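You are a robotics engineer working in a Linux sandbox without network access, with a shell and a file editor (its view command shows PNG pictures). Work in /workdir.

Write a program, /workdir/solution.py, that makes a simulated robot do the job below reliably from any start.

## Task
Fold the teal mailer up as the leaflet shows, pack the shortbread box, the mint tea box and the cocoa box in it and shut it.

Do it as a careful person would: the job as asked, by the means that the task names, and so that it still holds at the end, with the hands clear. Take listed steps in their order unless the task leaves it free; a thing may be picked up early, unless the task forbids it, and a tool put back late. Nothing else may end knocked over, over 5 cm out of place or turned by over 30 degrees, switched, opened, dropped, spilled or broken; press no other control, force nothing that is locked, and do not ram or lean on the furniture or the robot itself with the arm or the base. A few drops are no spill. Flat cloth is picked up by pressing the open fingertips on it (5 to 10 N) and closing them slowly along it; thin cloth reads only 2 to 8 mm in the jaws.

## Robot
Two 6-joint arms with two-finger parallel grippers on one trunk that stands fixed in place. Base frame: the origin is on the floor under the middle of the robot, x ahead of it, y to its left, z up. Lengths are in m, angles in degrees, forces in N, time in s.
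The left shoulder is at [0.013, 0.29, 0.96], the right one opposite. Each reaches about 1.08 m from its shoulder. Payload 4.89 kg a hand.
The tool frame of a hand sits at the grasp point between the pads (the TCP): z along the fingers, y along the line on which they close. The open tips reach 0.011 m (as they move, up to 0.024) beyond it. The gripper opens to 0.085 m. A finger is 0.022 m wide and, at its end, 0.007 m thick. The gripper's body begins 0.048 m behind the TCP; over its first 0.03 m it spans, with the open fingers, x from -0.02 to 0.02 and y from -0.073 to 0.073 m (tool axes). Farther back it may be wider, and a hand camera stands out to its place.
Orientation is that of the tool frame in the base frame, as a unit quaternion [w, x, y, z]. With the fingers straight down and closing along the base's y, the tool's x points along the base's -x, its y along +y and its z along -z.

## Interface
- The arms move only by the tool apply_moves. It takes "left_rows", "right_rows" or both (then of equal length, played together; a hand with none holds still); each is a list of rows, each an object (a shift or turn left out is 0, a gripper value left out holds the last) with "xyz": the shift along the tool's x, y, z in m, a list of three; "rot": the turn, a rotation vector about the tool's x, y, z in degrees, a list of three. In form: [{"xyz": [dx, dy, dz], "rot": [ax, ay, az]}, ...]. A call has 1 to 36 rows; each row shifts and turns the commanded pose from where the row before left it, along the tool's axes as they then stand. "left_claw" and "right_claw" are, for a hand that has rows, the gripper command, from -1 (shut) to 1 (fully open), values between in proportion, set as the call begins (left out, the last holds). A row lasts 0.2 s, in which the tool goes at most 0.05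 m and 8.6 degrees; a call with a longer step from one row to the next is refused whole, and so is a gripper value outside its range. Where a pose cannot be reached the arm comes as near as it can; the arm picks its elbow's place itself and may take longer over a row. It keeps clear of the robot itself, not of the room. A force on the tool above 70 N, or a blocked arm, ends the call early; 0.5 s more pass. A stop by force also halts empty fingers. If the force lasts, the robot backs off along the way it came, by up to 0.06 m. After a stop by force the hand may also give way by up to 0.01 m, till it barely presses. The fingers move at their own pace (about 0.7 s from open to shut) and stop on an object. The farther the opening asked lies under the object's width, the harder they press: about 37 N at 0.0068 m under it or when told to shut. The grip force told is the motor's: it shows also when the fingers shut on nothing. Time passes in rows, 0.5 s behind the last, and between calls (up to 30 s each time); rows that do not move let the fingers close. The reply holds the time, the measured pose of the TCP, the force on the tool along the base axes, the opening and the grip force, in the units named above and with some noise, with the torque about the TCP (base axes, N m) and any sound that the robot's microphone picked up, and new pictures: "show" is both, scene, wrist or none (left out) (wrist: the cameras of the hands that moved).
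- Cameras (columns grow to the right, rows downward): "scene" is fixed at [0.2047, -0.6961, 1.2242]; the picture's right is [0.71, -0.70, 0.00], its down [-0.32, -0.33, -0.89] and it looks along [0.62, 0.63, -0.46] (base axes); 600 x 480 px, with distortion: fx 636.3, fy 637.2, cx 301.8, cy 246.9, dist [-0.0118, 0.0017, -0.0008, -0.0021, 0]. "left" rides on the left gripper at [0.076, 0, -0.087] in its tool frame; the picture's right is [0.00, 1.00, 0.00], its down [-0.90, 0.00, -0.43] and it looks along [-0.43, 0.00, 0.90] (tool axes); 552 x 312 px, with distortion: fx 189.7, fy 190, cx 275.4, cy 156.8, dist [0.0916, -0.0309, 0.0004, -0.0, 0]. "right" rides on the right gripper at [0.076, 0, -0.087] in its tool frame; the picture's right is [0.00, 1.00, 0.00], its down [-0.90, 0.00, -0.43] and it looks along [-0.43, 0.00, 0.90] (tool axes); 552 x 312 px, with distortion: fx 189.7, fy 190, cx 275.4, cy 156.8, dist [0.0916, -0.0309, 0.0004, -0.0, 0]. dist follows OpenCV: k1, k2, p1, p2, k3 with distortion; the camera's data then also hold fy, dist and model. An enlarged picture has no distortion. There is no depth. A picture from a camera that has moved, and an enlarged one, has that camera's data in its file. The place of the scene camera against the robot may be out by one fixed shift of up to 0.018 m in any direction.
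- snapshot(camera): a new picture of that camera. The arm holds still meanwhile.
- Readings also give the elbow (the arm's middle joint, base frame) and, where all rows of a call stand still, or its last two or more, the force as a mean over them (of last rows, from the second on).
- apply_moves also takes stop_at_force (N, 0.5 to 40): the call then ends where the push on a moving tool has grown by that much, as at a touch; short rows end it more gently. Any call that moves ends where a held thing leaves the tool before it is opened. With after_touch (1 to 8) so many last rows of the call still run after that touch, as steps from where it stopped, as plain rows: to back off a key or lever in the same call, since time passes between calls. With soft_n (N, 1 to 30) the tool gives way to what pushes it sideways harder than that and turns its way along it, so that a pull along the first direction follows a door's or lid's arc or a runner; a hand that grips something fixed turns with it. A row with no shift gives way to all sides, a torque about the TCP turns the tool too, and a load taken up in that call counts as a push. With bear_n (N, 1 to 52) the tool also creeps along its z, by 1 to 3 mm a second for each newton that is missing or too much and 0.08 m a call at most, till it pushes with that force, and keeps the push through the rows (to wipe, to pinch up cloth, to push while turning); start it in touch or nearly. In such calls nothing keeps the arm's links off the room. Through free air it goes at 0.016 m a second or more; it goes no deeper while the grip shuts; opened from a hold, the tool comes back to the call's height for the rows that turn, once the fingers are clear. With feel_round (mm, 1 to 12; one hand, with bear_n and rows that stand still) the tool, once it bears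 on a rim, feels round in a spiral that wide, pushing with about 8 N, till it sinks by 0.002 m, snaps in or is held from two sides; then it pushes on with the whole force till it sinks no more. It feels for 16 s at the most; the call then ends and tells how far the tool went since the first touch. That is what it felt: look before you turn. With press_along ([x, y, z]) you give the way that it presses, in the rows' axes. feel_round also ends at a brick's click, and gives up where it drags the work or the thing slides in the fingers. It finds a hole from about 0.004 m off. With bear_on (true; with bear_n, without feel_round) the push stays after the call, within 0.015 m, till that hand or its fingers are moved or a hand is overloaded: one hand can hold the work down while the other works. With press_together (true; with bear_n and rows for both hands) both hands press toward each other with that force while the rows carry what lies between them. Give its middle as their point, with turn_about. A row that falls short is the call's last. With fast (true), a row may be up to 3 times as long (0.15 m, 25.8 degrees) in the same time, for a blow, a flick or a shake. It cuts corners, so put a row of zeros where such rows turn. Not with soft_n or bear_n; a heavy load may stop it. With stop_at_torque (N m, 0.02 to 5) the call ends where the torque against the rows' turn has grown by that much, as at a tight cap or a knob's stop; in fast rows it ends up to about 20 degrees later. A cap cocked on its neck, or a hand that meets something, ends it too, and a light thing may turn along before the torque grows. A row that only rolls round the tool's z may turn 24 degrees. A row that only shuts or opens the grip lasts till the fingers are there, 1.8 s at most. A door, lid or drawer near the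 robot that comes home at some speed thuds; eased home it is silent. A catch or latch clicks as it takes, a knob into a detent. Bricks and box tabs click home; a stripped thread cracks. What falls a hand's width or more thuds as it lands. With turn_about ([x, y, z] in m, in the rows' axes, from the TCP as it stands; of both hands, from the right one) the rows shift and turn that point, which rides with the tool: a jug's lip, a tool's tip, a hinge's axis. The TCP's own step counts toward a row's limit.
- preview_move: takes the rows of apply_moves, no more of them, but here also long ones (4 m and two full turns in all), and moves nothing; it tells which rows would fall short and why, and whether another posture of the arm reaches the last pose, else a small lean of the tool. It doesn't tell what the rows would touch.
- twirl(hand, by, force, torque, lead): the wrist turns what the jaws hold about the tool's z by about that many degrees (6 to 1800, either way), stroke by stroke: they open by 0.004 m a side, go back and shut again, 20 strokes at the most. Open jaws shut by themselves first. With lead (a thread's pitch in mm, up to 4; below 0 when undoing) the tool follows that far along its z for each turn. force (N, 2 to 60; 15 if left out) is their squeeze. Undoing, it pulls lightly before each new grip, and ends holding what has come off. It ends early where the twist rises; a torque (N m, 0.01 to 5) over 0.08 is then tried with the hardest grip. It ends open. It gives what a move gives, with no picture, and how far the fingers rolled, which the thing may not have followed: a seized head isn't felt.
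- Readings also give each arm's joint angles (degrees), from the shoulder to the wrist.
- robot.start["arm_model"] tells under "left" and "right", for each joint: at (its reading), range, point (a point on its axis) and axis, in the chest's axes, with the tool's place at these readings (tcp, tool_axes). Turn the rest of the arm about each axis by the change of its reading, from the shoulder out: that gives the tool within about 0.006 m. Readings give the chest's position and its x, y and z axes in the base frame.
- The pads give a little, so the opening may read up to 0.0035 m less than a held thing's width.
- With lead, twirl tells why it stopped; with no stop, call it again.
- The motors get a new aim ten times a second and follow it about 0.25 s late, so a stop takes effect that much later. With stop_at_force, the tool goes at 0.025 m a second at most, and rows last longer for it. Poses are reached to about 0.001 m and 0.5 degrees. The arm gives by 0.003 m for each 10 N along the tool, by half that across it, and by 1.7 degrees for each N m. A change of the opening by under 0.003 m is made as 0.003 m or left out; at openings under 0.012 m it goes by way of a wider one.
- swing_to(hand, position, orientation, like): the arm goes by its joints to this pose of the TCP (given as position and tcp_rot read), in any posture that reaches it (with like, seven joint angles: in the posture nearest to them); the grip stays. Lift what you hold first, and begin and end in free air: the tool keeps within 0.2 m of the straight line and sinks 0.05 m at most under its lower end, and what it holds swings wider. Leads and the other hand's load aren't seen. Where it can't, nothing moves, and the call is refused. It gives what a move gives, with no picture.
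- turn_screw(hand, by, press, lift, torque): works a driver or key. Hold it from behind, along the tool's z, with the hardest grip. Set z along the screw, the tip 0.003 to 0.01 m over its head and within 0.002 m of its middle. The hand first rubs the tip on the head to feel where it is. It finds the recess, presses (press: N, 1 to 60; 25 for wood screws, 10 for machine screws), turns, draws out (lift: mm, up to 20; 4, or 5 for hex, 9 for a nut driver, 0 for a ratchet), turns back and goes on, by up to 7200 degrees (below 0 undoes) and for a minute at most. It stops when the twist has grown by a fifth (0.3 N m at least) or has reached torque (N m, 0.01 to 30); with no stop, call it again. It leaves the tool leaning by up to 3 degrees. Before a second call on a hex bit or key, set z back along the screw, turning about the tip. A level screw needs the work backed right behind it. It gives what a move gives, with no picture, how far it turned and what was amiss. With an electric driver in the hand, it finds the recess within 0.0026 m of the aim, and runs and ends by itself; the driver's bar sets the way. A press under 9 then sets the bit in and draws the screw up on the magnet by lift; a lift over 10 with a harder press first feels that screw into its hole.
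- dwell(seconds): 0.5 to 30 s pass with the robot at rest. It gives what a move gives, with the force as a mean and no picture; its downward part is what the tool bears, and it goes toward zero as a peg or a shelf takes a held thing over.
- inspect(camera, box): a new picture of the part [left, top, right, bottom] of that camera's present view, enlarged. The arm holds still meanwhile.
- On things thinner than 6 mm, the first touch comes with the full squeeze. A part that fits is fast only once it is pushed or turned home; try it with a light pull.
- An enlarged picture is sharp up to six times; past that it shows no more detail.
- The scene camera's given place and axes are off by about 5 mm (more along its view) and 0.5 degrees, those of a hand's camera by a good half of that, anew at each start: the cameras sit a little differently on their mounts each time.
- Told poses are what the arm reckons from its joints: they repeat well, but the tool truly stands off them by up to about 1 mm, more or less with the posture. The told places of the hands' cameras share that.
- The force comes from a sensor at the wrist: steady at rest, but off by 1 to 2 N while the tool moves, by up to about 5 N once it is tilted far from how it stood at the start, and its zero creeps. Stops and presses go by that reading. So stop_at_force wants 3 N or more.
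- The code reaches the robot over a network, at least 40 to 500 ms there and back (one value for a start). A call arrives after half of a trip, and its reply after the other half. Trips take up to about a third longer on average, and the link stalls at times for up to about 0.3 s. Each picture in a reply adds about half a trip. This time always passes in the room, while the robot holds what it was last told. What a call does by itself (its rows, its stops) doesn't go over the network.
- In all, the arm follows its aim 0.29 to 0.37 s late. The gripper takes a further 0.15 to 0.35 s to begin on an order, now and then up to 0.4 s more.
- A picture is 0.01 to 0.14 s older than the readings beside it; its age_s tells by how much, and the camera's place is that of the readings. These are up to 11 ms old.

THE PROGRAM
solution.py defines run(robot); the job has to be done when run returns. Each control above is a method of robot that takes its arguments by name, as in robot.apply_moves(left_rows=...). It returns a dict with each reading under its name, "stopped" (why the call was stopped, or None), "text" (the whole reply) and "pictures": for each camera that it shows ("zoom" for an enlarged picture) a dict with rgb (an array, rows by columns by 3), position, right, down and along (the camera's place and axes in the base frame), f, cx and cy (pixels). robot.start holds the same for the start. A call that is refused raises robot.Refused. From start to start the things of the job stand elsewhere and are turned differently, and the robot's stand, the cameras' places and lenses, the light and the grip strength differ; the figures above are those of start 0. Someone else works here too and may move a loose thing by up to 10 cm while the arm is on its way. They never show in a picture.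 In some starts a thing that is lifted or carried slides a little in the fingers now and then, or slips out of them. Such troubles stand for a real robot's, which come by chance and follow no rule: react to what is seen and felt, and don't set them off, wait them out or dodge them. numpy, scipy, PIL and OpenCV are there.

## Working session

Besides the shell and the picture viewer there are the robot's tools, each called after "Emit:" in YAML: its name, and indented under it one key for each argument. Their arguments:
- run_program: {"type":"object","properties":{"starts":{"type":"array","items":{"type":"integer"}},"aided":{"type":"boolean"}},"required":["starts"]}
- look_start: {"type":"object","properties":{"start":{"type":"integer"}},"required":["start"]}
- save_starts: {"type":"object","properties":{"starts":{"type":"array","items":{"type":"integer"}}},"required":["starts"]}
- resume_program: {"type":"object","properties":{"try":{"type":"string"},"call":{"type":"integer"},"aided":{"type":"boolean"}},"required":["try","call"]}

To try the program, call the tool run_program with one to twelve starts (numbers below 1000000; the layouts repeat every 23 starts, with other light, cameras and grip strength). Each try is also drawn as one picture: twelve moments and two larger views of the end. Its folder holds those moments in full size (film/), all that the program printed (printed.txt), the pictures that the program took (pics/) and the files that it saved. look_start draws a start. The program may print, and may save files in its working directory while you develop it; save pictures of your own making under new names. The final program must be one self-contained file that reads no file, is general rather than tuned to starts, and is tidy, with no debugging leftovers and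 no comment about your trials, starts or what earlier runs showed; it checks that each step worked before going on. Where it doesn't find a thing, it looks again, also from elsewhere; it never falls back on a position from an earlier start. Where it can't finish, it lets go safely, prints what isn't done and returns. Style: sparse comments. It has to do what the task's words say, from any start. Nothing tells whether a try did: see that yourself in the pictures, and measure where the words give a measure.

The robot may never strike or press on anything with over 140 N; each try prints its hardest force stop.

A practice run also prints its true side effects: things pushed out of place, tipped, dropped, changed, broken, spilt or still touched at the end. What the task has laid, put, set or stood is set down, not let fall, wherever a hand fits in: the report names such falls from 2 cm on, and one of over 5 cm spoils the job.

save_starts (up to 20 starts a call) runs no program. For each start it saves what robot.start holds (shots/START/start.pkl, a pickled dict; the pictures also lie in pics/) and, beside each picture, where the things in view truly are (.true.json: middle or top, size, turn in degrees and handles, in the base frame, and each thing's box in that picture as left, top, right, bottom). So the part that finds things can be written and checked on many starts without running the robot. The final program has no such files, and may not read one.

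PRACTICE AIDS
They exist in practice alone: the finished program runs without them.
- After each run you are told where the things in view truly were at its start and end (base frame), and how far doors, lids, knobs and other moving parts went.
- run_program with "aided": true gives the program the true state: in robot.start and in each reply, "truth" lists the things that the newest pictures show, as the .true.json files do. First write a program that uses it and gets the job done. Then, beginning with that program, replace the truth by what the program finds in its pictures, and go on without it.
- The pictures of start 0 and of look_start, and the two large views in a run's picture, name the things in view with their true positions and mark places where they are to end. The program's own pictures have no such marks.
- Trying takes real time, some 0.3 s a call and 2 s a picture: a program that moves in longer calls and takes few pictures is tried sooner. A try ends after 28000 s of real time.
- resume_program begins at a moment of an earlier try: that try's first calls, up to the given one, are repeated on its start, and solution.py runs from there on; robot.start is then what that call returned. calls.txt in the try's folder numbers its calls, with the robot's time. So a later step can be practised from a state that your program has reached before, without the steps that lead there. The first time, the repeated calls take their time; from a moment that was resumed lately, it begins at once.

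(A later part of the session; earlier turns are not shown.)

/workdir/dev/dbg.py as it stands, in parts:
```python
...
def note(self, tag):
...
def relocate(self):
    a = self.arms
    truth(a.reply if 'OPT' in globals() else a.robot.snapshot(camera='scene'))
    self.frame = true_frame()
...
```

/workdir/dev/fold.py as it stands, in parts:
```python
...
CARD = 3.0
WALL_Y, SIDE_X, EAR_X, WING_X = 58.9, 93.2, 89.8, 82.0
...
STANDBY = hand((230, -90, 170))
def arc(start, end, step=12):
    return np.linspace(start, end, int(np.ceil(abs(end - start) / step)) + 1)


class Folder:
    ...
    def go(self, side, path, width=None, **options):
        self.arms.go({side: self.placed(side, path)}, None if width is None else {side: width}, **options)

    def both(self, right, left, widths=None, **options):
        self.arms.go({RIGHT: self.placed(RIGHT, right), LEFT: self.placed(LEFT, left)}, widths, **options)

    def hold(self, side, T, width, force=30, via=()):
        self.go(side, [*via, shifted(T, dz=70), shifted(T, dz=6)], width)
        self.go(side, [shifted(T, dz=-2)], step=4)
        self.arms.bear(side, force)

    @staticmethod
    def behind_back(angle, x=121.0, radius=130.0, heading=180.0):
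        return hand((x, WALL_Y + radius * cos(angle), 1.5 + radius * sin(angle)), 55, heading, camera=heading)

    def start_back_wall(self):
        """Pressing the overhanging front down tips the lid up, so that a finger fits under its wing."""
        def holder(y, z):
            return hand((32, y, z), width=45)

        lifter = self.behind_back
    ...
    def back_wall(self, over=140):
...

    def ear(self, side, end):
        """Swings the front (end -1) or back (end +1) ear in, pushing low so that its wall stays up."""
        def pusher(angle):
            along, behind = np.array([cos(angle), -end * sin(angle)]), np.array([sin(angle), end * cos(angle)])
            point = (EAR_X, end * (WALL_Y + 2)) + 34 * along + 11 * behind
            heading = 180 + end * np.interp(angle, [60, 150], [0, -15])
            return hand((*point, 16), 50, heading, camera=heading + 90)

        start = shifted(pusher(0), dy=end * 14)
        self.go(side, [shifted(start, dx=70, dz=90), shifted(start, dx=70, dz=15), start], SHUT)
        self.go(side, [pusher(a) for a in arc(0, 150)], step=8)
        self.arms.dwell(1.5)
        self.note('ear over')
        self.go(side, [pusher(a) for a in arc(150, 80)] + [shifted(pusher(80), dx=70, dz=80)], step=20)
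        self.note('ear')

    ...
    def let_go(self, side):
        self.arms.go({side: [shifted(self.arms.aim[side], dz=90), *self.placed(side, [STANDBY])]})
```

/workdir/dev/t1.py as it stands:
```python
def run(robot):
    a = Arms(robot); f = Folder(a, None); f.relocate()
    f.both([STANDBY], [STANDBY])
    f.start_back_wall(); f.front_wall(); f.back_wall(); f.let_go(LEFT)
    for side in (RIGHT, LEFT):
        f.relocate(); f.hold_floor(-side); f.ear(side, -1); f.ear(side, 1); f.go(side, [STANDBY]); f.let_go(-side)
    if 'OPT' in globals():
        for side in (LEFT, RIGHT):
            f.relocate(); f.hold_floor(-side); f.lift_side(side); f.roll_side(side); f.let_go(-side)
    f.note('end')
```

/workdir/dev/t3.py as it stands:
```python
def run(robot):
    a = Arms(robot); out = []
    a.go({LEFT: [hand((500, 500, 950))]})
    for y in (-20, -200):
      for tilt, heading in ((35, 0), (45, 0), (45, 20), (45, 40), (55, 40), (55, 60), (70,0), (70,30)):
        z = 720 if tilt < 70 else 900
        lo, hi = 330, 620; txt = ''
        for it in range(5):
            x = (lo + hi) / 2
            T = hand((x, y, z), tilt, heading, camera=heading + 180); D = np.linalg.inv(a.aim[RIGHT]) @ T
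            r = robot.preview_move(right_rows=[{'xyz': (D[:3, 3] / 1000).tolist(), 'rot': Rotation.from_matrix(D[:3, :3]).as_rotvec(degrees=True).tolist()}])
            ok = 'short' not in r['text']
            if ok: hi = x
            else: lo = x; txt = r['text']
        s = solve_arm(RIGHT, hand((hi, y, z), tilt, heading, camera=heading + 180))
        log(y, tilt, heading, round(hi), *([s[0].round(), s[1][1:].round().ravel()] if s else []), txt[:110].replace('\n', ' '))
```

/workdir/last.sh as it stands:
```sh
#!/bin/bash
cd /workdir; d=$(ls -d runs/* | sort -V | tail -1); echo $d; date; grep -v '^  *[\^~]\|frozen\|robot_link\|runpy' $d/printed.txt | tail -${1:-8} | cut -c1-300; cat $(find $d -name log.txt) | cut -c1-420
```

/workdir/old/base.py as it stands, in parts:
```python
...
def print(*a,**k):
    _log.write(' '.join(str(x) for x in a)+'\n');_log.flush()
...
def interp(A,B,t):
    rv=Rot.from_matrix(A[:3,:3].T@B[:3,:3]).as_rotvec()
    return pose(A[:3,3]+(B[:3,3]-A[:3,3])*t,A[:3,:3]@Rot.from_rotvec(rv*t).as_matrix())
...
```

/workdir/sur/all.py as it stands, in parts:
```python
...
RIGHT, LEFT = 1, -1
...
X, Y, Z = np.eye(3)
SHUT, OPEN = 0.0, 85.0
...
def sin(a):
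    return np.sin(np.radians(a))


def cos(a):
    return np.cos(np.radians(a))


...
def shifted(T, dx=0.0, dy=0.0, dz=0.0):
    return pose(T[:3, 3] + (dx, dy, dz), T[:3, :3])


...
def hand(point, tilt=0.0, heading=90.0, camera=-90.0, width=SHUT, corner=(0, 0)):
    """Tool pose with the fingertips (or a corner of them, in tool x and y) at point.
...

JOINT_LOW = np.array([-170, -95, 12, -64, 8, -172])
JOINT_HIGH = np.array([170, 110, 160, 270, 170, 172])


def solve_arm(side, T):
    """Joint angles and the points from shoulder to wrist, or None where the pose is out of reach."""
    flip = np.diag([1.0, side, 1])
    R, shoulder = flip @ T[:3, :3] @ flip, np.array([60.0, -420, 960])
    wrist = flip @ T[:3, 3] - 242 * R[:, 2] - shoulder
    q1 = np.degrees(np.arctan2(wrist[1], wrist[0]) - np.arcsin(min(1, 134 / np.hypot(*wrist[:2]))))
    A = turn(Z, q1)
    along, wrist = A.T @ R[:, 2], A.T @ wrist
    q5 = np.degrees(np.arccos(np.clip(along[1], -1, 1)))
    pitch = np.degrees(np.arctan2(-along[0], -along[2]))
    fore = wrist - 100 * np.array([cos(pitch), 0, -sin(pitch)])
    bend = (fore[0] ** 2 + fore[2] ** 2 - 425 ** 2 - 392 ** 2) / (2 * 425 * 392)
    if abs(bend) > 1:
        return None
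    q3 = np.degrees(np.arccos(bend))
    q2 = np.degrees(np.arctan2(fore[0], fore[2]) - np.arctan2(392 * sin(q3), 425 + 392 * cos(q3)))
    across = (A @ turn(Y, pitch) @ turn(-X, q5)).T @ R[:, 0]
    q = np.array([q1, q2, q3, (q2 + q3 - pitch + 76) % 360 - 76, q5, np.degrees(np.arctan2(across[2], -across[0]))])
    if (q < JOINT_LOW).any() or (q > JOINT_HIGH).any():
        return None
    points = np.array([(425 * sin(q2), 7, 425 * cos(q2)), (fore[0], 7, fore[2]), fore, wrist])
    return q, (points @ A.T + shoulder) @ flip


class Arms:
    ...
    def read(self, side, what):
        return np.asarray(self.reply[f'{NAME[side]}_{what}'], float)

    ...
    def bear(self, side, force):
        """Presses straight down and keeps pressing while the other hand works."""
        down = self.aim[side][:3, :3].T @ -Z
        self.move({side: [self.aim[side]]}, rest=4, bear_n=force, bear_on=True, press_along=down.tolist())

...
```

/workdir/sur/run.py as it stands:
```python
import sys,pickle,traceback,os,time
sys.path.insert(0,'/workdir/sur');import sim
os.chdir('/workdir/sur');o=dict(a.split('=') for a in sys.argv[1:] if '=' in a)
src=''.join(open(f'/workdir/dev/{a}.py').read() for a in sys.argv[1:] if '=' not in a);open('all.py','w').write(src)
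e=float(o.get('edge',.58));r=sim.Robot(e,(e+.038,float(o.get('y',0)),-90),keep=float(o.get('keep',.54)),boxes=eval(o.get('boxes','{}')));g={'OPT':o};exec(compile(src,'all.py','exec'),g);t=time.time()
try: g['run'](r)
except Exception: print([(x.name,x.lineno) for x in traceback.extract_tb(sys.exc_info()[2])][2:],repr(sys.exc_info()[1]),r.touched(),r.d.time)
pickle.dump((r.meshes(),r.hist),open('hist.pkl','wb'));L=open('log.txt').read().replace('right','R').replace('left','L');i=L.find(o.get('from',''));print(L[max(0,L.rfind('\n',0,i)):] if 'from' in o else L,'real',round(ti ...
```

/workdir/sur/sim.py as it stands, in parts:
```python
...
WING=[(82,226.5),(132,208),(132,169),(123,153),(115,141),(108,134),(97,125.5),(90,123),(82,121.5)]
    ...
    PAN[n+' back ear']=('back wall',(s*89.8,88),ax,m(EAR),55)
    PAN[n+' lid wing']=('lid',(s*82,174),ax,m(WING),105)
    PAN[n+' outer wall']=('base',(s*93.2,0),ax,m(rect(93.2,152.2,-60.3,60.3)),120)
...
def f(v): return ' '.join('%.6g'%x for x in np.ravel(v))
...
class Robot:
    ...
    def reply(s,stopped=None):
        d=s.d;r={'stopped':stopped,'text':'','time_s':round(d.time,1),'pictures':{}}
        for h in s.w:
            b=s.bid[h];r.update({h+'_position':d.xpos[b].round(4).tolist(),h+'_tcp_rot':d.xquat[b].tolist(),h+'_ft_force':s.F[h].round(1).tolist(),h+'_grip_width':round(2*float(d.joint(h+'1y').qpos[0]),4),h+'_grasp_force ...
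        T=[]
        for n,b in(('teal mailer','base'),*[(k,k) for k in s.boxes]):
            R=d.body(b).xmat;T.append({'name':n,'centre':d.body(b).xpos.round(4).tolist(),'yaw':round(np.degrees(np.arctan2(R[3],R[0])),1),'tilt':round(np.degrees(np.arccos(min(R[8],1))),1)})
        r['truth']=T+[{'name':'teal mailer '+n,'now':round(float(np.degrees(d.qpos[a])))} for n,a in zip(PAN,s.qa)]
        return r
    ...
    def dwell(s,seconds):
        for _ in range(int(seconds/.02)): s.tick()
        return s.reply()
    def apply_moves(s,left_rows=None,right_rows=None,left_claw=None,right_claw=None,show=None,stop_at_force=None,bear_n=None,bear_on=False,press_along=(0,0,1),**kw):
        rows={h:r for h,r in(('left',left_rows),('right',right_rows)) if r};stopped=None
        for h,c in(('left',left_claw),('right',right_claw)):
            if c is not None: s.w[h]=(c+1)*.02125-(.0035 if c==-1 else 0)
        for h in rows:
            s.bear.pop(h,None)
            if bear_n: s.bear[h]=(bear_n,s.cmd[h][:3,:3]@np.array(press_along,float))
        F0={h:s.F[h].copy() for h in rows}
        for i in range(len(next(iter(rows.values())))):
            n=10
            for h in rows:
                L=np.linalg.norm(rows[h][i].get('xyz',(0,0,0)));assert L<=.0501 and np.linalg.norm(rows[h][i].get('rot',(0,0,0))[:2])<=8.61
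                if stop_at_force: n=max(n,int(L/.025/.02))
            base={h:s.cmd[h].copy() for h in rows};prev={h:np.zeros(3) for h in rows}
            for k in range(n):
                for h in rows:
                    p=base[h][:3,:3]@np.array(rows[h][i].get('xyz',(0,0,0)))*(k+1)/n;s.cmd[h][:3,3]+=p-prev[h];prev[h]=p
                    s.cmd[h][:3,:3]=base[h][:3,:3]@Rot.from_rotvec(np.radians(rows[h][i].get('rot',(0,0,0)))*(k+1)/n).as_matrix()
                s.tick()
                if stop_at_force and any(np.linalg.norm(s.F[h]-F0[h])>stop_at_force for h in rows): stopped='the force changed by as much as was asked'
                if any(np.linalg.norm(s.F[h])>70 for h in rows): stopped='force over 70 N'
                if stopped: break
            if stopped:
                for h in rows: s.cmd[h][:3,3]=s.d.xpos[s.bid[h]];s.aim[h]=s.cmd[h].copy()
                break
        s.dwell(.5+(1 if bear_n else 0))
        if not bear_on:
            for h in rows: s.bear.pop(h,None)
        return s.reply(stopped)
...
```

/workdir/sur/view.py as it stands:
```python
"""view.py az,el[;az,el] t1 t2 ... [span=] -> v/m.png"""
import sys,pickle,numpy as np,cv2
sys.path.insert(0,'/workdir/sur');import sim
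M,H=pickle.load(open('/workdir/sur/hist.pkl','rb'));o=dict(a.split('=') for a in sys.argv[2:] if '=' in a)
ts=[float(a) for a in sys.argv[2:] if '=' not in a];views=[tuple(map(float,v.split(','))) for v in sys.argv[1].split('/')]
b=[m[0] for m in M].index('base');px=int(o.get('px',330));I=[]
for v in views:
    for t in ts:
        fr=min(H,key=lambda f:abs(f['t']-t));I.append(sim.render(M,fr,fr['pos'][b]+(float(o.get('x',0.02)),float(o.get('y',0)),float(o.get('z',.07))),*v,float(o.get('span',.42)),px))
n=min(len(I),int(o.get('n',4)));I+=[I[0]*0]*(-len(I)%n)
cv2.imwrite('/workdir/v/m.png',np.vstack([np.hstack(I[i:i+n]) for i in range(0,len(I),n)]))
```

Emit:
resume_program:
  try: "016_start19"
  call: 26
  aided: true

```text
start 19: the program ran to its end; ended at 238 s after 73 calls; force stops 0; side effects: none; picture: runs/019_start19/film.png
truly, at the start (base frame, m): teal mailer middle [0.722, -0.105, 0.741], turned -92.0 degrees; shortbread box middle [0.722, -0.377, 0.755], turned -18.0 degrees; teal mailer inside top [0.726, -0.106, 0.743], turned -92.0 degrees; mint tea box middle [0.832, 0.192, 0.758], turned 29.0 degrees; cocoa box middle [0.965, -0.348, 0.757], turned -90.0 degrees; teal mailer right inner wall middle [0.714, -0.293, 0.741], turned to 0.0 degrees (shut 90.0, open 0.0); teal mailer right wall top middle [0.716, -0.261, 0.741], turned to 0.0 degrees (shut 90.0, open 0.0); teal mailer right front ear middle [0.63, -0.218, 0.741], turned to -0.0 degrees (shut 90.0, open 0.0); teal mailer right outer wall middle [0.717, -0.228, 0.741], turned to -0.0 degrees (shut 90.0, open 0.0); teal mailer left front ear middle [0.64, 0.014, 0.741], turned to -0.0 degrees (shut 90.0, open 0.0); teal mailer left inner wall middle [0.73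, 0.083, 0.741], turned to 0.0 degrees (shut 90.0, open 0.0); teal mailer left wall top middle [0.729, 0.05, 0.741], turned to 0.0 degrees (shut 90.0, open 0.0); teal mailer right back ear middle [0.804, -0.225, 0.741], turned to 0.0 degrees (shut 90.0, open 0.0); teal mailer left outer wall middle [0.727, 0.018, 0.741], turned to -0.0 degrees (shut 90.0, open 0.0); teal mailer front wall middle [0.634, -0.102, 0.741], turned to 0.0 degrees (shut 90.0, open 0.0); teal mailer right lid wing middle [0.894, -0.216, 0.741], turned to 0.0 degrees (shut 90.0, open 0.0)
truly, at the end (base frame, m): teal mailer middle [0.609, -0.06, 0.762], turned -91.0 degrees; shortbread box middle [0.722, -0.377, 0.755], turned -18.0 degrees; teal mailer inside top [0.614, -0.06, 0.762], turned -91.0 degrees; mint tea box middle [0.832, 0.192, 0.758], turned 29.0 degrees; cocoa box middle [0.965, -0.348, 0.757], turned -90.0 degrees; teal mailer left front ear middle [0.583, 0.033, 0.807], turned to 84.4 degrees (shut 90.0, open 0.0); teal mailer right front ear middle [0.582, -0.153, 0.807], turned to 82.4 degrees (shut 90.0, open 0.0); teal mailer left inner wall middle [0.611, 0.128, 0.762], turned to 0.3 degrees (shut 90.0, open 0.0); teal mailer right inner wall middle [0.608, -0.248, 0.762], turned to -0.0 degrees (shut 90.0, open 0.0); teal mailer left wall top middle [0.611, 0.096, 0.762], turned to -0.3 degrees (shut 90.0, open 0.0); teal mailer right wall top middle [0.608, -0.216, 0.762], turned to -0.0 degrees (shut 90.0, open 0.0); teal mailer left outer wall middle [0.611, 0.063, 0.762], turned to 0.0 degrees (shut 90.0, open 0.0); teal mailer right outer wall middle [0.608, -0.183, 0.762], turned to 0.1 degrees (shut 90.0, open 0.0); teal mailer front wall middle [0.557,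 -0.059, 0.811], turned to 76.2 degrees (shut 90.0, open 0.0); teal mailer left back ear middle [0.694, 0.055, 0.742], turned to -0.4 degrees (shut 90.0, open 0.0); teal mailer right back ear middle [0.692, -0.177, 0.742], turned to -0.4 degrees (shut 90.0, open 0.0)
truly, parts that move: teal mailer right inner wall turns from 90 (shut) to 0 (open) degrees: 0 at the start, 0 to 0 on the way, -0 at the end; teal mailer right wall top turns from 90 (shut) to 0 (open) degrees: 0 at the start, 0 to 0 on the way, -0 at the end; teal mailer right front ear turns from 90 (shut) to 0 (open) degrees: -0 at the start, -1.8 to 144.7 on the way, 82.4 at the end; teal mailer right outer wall turns from 90 (shut) to 0 (open) degrees: -0 at the start, -0 to 0.1 on the way, 0.1 at the end; teal mailer left front ear turns from 90 (shut) to 0 (open) degrees: -0 at the start, -1.8 to 146.8 on the way, 84.4 at the end; teal mailer left inner wall turns from 90 (shut) to 0 (open) degrees: 0 at the start, 0 to 0.4 on the way, 0.3 at the end; teal mailer left wall top turns from 90 (shut) to 0 (open) degrees: 0 at the start, -0.3 to 0 on the way, -0.3 at the end; teal mailer right back ear turns from 90 (shut) to 0 (open) degrees: 0 at the start, -1.3 to 0.1 on the way, -0.4 at the end
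```

```bash
cd /workdir && ./last.sh
```

```text
runs/019_start19
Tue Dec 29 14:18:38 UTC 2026
  52.2 seesaw      off [ 0. -4.] 0.0 tilt 20 | | L [0. 1. 1.] 45 R [-0. -1. -2.] 0 
  65.0 back up     off [ 0. -2.] 0.0 tilt 0 | bw=62 l=9 rlw=41 | L [-3. -2. 28.] 47 R [ 0.  1. -2.] 0 
  72.7 back        off [ 0. -2.] 0.0 tilt 0 | bw=26 rlw?41 | L [-3. -3. 29.] 47 R [-1.  0.  0.] 0 
  90.9 front over  off [1. 0.] 1.0 tilt 0 | bw=26 fw=135 lfe=-2 rfe=-2 rlw?41 | L [-3.  0. 28.] 47 R [ 1. -6.  2.] 0 
  96.8 front       off [1. 0.] 1.0 tilt 0 | bw=26 fw=80 rlw?41 | L [-3. -1. 31.] 48 R [-0.  1.  0.] 0 
 116.5 back up     off [1. 0.] 1.0 tilt 0 | bw?26 fw?80 rlw=18 | L [-2. -2. 31.] 78 R [-0.  0. -1.] 0 
 121.6 slid        off [1. 0.] 1.0 tilt 0 | bw=23 fw=80 rlw=18 | L [ 1. -1. 30.] 78 R [-2.  1. -2.] 0 
 132.5 back over   off [1. 0.] 1.0 tilt 0 | bw=23 fw=80 rlw?18 | L [-0. -1. 30.] 78 R [-2.  2. -1.] 0 
 141.2 back        off [1. 0.] 1.0 tilt 0 | bw=23 fw=80 rlw?18 | L [-2. -2. 30.] 78 R [ 0.  1. -1.] 0 
 164.4 ear over    off [0. 0.] 0.0 tilt 0 | bw=23 fw=78 rfe=144 rlw?18 | L [-2. -3. 31.] 21 R [ 1.  1. -1.] 0 
 168.9 ear         off [0. 0.] 0.0 tilt 0 | bw=23 fw=77 rfe=82 rlw?18 | L [-2. -3. 30.] 21 R [-0. -1. -1.] 0 
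 178.4 ear over    off [-1. -0.] 0.0 tilt 0 | bw=19 fw=77 rfe=82 rlw?18 | L [-3. -3. 28.] 21 R [ 2. -2. -1.] 0 
 182.8 ear         off [-1. -0.] 0.0 tilt 0 | bw=19 fw=77 rfe=82 rlw?18 | L [-3. -3. 30.] 21 R [-1. -2. -1.] 0 
 211.4 ear over    off [0. 0.] 0.0 tilt 0 | bw=19 fw=77 lfe=147 rfe=82 rlw?18 | L [-1.  2.  1.] 0 R [ 0. -4. 31.] 21 
 215.6 ear         off [0. 0.] 0.0 tilt 0 | bw=19 fw=76 lfe=84 rfe=82 rlw?18 | L [-0.  1. -0.] 0 R [ 0. -4. 31.] 21 
 225.2 ear over    off [0. 0.] 0.0 tilt 0 | bw=19 fw=76 lfe=84 rfe=82 rlw?18 | L [-1.  1.  1.] 0 R [ 0. -3. 31.] 21 
 229.5 ear         off [0. 0.] 0.0 tilt 0 | bw=19 fw=76 lfe=84 rfe=82 rlw?18 | L [-1.  0. -1.] 0 R [ 0. -3. 31.] 21 
 237.3 end         off [-0.  4.] 0.0 tilt 20 | bw?19 fw=76 lfe=84 rfe=82 rlw?18 | L [-0.  0.  0.] 0 R [-0.  0.  0.] 20 
```

```bash
cd /workdir && python3 - <<'E'
s=open('dev/fold.py').read()
a=s.index("    @staticmethod\n    def behind_back");b=s.index("    def ear(self")
s=s[:a]+'''    def back_wall(self, over=142):
        """Pressing the overhanging front down tips the lid up, so that a finger fits under it and swings the wall over."""
        def holder(y, z, tilt=60):
            return hand((0, y, z), tilt, 90, width=OPEN, corner=(11, 0))

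        def lifter(angle, x=64.0, radius=105.0):
            heading = np.interp(angle, [20, 70], [190, 240])
            return hand((x, WALL_Y + radius * cos(angle), 1.5 + radius * sin(angle)), 55, heading, camera=heading)

        self.both([shifted(lifter(6, 165), dz=70), lifter(6, 165)], [holder(-85, 70, 35), holder(-85, 8, 35)], {RIGHT: SHUT, LEFT: OPEN})
        self.go(LEFT, [holder(-85, -15, 35)], step=5)
        self.note('seesaw')
        self.go(RIGHT, [lifter(6)], step=20)
        self.go(LEFT, [holder(-85, 14, 35), holder(-45, 22, 45), holder(-18, 22), holder(-18, 1)], step=10)
        self.arms.bear(LEFT, 35)
        self.note('held')
        self.go(RIGHT, [lifter(a) for a in arc(6, 95)], step=12)
        self.note('back up')
        self.go(RIGHT, [lifter(92, 10, 48)] + [lifter(a, 10, 48) for a in arc(92, over - 7)], step=8)
        self.arms.dwell(7)
        self.note('back over')
        away = shifted(lifter(80, 10, 48), dy=30, dz=10)
        self.go(RIGHT, [lifter(a, 10, 48) for a in arc(over - 7, 90)] + [away], step=15)
        self.both([shifted(away, dx=210, dy=15, dz=30), shifted(lifter(20, 240), dy=-120, dz=120), STANDBY], [holder(-30, 40), holder(-40, 80, 30)])
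        self.note('back')

    def front_wall(self, over=142):
        def pusher(angle):
            return hand((60, -WALL_Y - 45 * cos(angle), 1.5 + 45 * sin(angle)), 38, 90, corner=(-11, 0))

        self.hold(LEFT, hand((30, 12, CARD), width=45), 45)
        start = pusher(-28)
        self.go(RIGHT, [shifted(start, dy=-35, dz=110), shifted(start, dy=-35), start])
        self.go(RIGHT, [pusher(a) for a in arc(-28, over - 4)], step=8)
        self.arms.dwell(7)
        self.note('front over')
        self.go(RIGHT, [pusher(a) for a in arc(over - 4, 66)] + [shifted(pusher(66), dy=-30, dz=70), STANDBY], step=20)
        self.note('front')

'''+s[b:]
open('dev/fold.py','w').write(s)
s=open('dev/t1.py').read()
s=s.replace("f.start_back_wall(); f.front_wall(); f.back_wall(); f.let_go(LEFT)","f.back_wall(); f.relocate(); f.front_wall(); f.let_go(LEFT)")
open('dev/t1.py','w').write(s)
s=open('sur/sim.py').read()
s=s.replace("m(WING),105)","m(WING),75)")
open('sur/sim.py','w').write(s)
E
python3 sur/run.py core fold dbg t1 | cut -c1-330 | head -15; python3 sur/view.py 90,0/30,35 11 14 22 n=3 px=380
```

```text
[('back_wall', 243), ('go', 211), ('go', 173), ('move', 153)] Failed('the right hand cannot reach [732. -20. 813.]')  peak 0 28.39999999999514
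   5.9 seesaw      off [-0. -3.] 0.0 tilt 20.5 | | L [-0. -0.  1.] 85 R [0. 0. 0.] 0 [L:pad1~front wall 1] [L:pad-1~front wall 1] peak 3
  13.2 held        off [-6. -7.] 4.5 tilt 0.0 | bw=16 l=3 rlw=39 | L [-0.  7. 35.] 85 R [ 1. -0. -2.] 0 [L:pad1~front wall 1] [L:pad-1~front wall 1] [R:palm~R lid wing 1] [R:inner-1~R lid wing 3] peak 36
  17.1 back up     off [-6. -7.] 4.5 tilt 0.0 | bw=96 l=5 rlw=23 | L [-0.  5. 35.] 85 R [1. 1. 1.] 0 [R:inner-1~R lid wing 3] [R:pad-1~lid 5] [R:fol-1~R lid wing 3] peak 36
  28.4 back over   off [-6. -8.] 4.4 tilt 0.0 | bw=131 lbe=-10 l=2 rbe=-10 rlw=23 | L [-0.  0. 35.] 85 R [-0. 11. 12.] 0 [R:pad-1~lid 4] [R:pad-1~back wall 18] peak 36
 real 3
```

View /workdir/v/m.png

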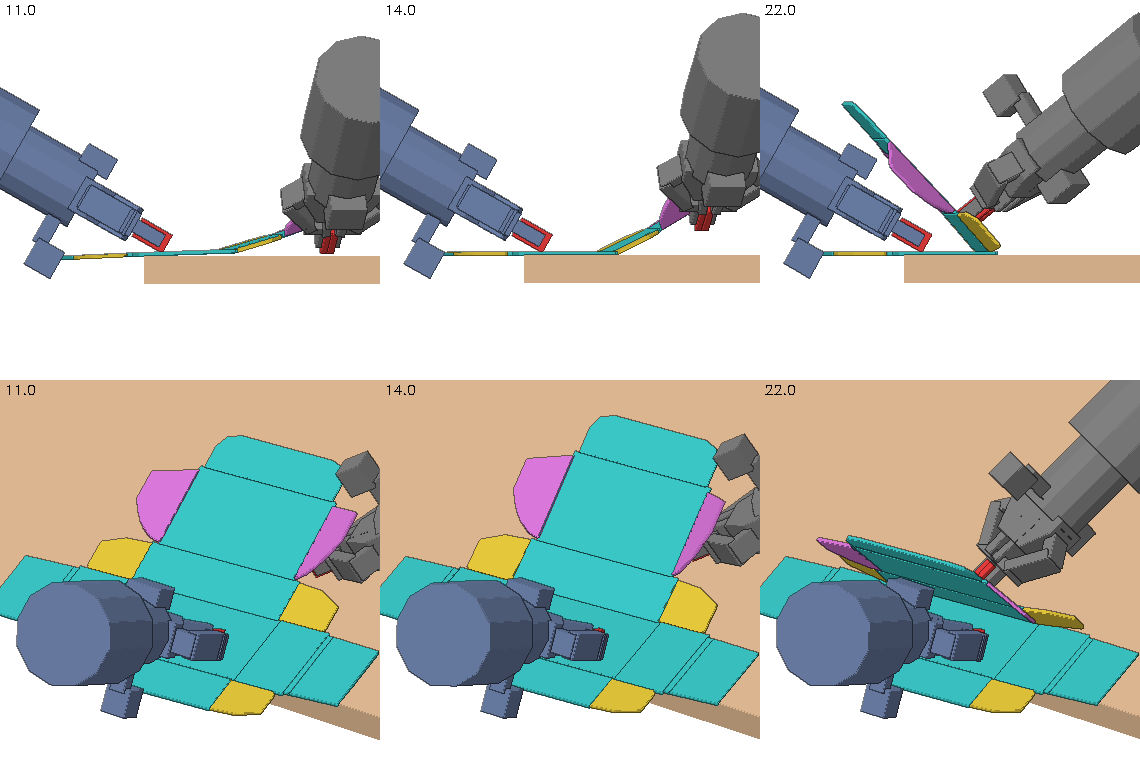

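```bash
cd /workdir && python3 - <<'E'
s=open('dev/fold.py').read()
s=s.replace("""            heading = np.interp(angle, [20, 70], [190, 240])
            return hand((x, WALL_Y + radius * cos(angle), 1.5 + radius * sin(angle)), 55, heading, camera=heading)""",
"""            heading, tilt = np.interp(angle, [15, 60], [185, 225]), np.interp(angle, [15, 110], [65, 45])
            return hand((x, WALL_Y + radius * cos(angle), 1.5 + radius * sin(angle)), tilt, heading, camera=heading)""")
s=s.replace("away = shifted(lifter(80, 10, 48), dy=30, dz=10)","away = shifted(lifter(90, 10, 48), dy=45, dz=10)")
open('dev/fold.py','w').write(s)
E
cat > sur/kin.py <<'E'
"""kinematic dry run: joint ranges, stand clearance and arm-arm distance per step, over table positions"""
import sys,os,numpy as np,collections
os.chdir('/workdir/sur');from scipy.spatial.transform import Rotation as Rot
o=dict(a.split('=') for a in sys.argv[1:] if '=' in a)
src=''.join(open(f'/workdir/dev/{a}.py').read() for a in sys.argv[1:] if '=' not in a)
S=collections.defaultdict(list)
def links(g,side,T):
    q,P=g['solve_arm'](side,T);ax=(P[2]-P[1])/127
    L=[(P[0],P[1],42),(P[1]-ax*50,P[2]+ax*55,45),(P[2]-(P[3]-P[2])*.5,P[3]+(P[3]-P[2])*.55,45),(P[3]-T[:3,2]*50,T[:3,3]-T[:3,2]*120,43)]
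    pts=np.vstack([np.linspace(a,b,12) for a,b,r in L]);return q,P,pts,np.repeat([r for a,b,r in L],12)
for e in (530,625):
  for y in eval(o.get('ys','(-40,)')):
    g={'OPT':o};exec(src,g);g['JOINT_LOW'][:]=-999;g['JOINT_HIGH'][:]=999
    class R:
        def __init__(s):
            s.T={1:g['hand']((550,-300,1000),camera=180),-1:g['hand']((550,250,1000),camera=180)};s.buf=[];s.start=s.reply()
        def reply(s):
            r={'stopped':None,'text':'','time_s':0,'truth':[{'name':'teal mailer','centre':[(e+38)/1e3,y/1e3,.741],'yaw':-90}]}
            for k,n in g['NAME'].items(): r.update({n+'_position':s.T[k][:3,3]/1e3,n+'_tcp_rot':np.roll(Rot.from_matrix(s.T[k][:3,:3]).as_quat(),1),n+'_ft_force':np.zeros(3),n+'_grip_width':0})
            return r
        def dwell(s,seconds): return s.reply()
        def apply_moves(s,**k):
            for i in range(len(k.get('left_rows') or k['right_rows'])):
                for h,n in g['NAME'].items():
                    if n+'_rows' in k: r=k[n+'_rows'][i];s.T[h]=s.T[h]@g['pose'](np.array(r['xyz'])*1e3,Rot.from_rotvec(r['rot'],degrees=True).as_matrix())
                A,B=links(g,1,s.T[1]),links(g,-1,s.T[-1])
                d=(np.linalg.norm(A[2][:,None]-B[2],axis=2)-A[3][:,None]-B[3]).min()
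                st=min(max(p[0]-210,p[2]-850) for p in (A[1][2],B[1][2],A[1][3],B[1][3]))
                s.buf.append((*np.minimum(A[0],B[0])[2:],*np.maximum(A[0],B[0])[2:],d,st,min((X[2][:,2]-X[3]).min() for X in (A,B))-740))
            return s.reply()
    r=R();n=[0]
    def note(self,tag): S[(n[0],tag)]+=r.buf;r.buf=[];n[0]+=1
    g['Folder'].note=note
    try: g['run'](r)
    except Exception as x: print(e,y,repr(x),n)
for k,v in S.items():
    if v:
        v=np.array(v);lo,hi=v.min(0),v.max(0);bad=(lo[:4]<(12,-60,10,-170)).any() or (hi[4:8]>(158,266,168,170)).any() or lo[8]<15 or lo[9]<0
        if bad or 'all' in o: print(k,'q3-6',[f'{a:.0f}..{b:.0f}' for a,b in zip(lo[:4],hi[4:8])],'arms %.0f stand %.0f table %.0f'%tuple(lo[8:]),'BAD'*int(bad))
E
python3 sur/kin.py core fold dbg t1 all=1 | head -24; python3 sur/run.py core fold dbg t1 | cut -c1-330 | head -12
```

```text
(0, 'seesaw') q3-6 ['64..123', '88..187', '30..113', '-0..55'] arms 276 stand 72 table 30 
(1, 'held') q3-6 ['65..115', '98..217', '27..127', '21..69'] arms 244 stand 72 table -29 
(2, 'back up') q3-6 ['19..107', '49..217', '27..127', '21..69'] arms 228 stand 82 table -29 
(3, 'back over') q3-6 ['49..107', '72..217', '53..127', '21..44'] arms 159 stand 82 table -29 
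(4, 'back') q3-6 ['29..123', '55..217', '38..128', '2..44'] arms 107 stand 70 table -29 
(5, 'front over') q3-6 ['75..142', '119..216', '90..112', '2..34'] arms -5 stand 19 table 44 BAD
(6, 'front') q3-6 ['77..139', '121..203', '90..110', '2..28'] arms -5 stand 79 table 95 BAD
(7, 'ear over') q3-6 ['74..136', '117..154', '41..90', '-71..28'] arms 144 stand 177 table 66 
(8, 'ear') q3-6 ['90..125', '119..154', '41..67', '-71..-15'] arms 164 stand 244 table 66 
(9, 'ear over') q3-6 ['89..123', '114..179', '40..67', '-71..20'] arms 164 stand 243 table 66 
(10, 'ear') q3-6 ['90..123', '126..179', '40..67', '-71..20'] arms 164 stand 243 table 66 
(11, 'ear over') q3-6 ['89..136', '120..168', '40..90', '-78..13'] arms 164 stand 172 table 66 
(12, 'ear') q3-6 ['97..124', '129..158', '40..66', '-78..-2'] arms 164 stand 241 table 66 
(13, 'ear over') q3-6 ['88..118', '123..187', '40..66', '-78..32'] arms 164 stand 249 table 66 
(14, 'ear') q3-6 ['97..119', '136..187', '40..66', '-78..32'] arms 164 stand 249 table 66 
(15, 'side over') q3-6 ['95..138', '120..214', '47..110', '-78..28'] arms 124 stand 19 table 44 
(16, 'side') q3-6 ['97..147', '144..209', '65..110', '-78..27'] arms 124 stand 52 table 78 
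(17, 'under') q3-6 ['97..147', '122..197', '40..94', '-78..17'] arms 237 stand 142 table 79 
(18, 'up') q3-6 ['97..122', '136..154', '30..66', '-78..-2'] arms 219 stand 258 table 79 
(19, 'curled') q3-6 ['87..121', '131..154', '30..84', '-78..23'] arms 86 stand 258 table 93 
(20, 'squeeze 45') q3-6 ['84..113', '127..154', '65..90', '-78..25'] arms 67 stand 261 table 93 
(21, 'squeeze 33') q3-6 ['84..113', '127..154', '65..90', '-78..25'] arms 70 stand 261 table 93 
(22, 'squeeze 22') q3-6 ['85..113', '128..154', '65..90', '-78..24'] arms 75 stand 261 table 93 
(23, 'squeeze 12') q3-6 ['85..113', '128..154', '65..90', '-78..24'] arms 80 stand 261 table 93 
   6.1 seesaw      off [-0. -3.] 0.0 tilt 20.5 | | L [-0. -0.  1.] 85 R [0. 0. 0.] 0 [L:pad1~front wall 1] [L:pad-1~front wall 1] peak 3
  13.4 held        off [-0. -1.] 0.3 tilt 0.0 | bw=21 l=2 rlw=33 | L [-0.  7. 35.] 85 R [ 2. -0. -3.] 0 [L:pad1~front wall 1] [L:pad-1~front wall 1] [R:palm~R lid wing 3] [R:link-1~R lid wing 4] [R:fol-1~R lid wing 4] peak 36
  17.3 back up     off [-0. -1.] 0.3 tilt 0.0 | bw=98 l=3 rlw=14 | L [-0.  5. 35.] 85 R [1. 1. 1.] 0 [R:link-1~R lid wing 2] [R:fol-1~R lid wing 5] [R:pad-1~lid 3] peak 36
  28.6 back over   off [-0. -3.] 0.1 tilt 0.0 | bw=133 lbe=-15 l=2 rbe=-15 rlw=13 | L [-0. -1. 35.] 85 R [-0. 14. 14.] 0 [R:pad-1~lid 4] [R:pad-1~back wall 23] peak 43
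  36.0 back        off [-0. -3.] 0.1 tilt 0.0 | bw=76 lbe=-7 l=2 rbe=-7 rlw=12 | L [0. 0. 0.] 85 R [0. 0. 0.] 0 [R:pad-1~back wall 20] [R:cam~tuck flap 0] peak 35
  56.7 front over  off [0. 1.] 0.3 tilt 0.0 | bw=75 fw=133 lbe=-5 lfe=-12 rbe=-5 rfe=-12 rlw=11 | L [ 0.  3. 30.] 45 R [  0. -11.  11.] 0 [R:pad1~front wall 8] [R:pad-1~front wall 8] peak 30
  61.4 front       off [0. 1.] 0.3 tilt 0.0 | bw=75 fw=78 lbe=-5 lfe=-7 rbe=-5 rfe=-7 rlw=11 | L [-0.  2. 30.] 45 R [0. 0. 0.] 0 [R:pad1~front wall 8] [R:pad-1~front wall 8] peak 30
  77.9 ear over    off [-0.  0.] -0.0 tilt 0.0 | bw=74 fw=74 lbe=-4 lfe=-6 rbe=-4 rfe=147 rlw=10 | L [ 2. -0. 30.] 20 R [1. 1. 1.] 0 [R:pad1~R front ear 4] peak 31
  81.0 ear         off [-0.  0.] -0.0 tilt 0.0 | bw=74 fw=74 lbe=-3 lfe=-5 rbe=-3 rfe=84 rlw=10 | L [ 2. -0. 30.] 20 R [0. 0. 0.] 0 [R:pad1~R front ear 2] peak 30
  87.9 ear over    off [-0.  0.] -0.0 tilt 0.0 | bw=72 fw=73 lbe=-3 lfe=-5 rbe=146 rfe=84 rlw=9 | L [ 1. -0. 30.] 20 R [ 1. -1.  1.] 0 [R:pad1~R back ear 4] peak 30
  91.0 ear         off [-0.  0.] -0.0 tilt 0.0 | bw=72 fw=73 lbe=-3 lfe=-5 rbe=84 rfe=84 rlw=9 | L [ 1. -0. 30.] 20 R [0. 0. 0.] 0 [R:pad1~R back ear 3] peak 30
 110.6 ear over    off [ 0. -0.] -0.0 tilt 0.0 | bw=71 fw=74 lbe=-2 lfe=147 rbe=83 rfe=83 rlw=9 | L [-1.  1.  1.] 0 R [-2.  0. 30.] 20 [L:pad-1~L front ear 4] peak 31
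```

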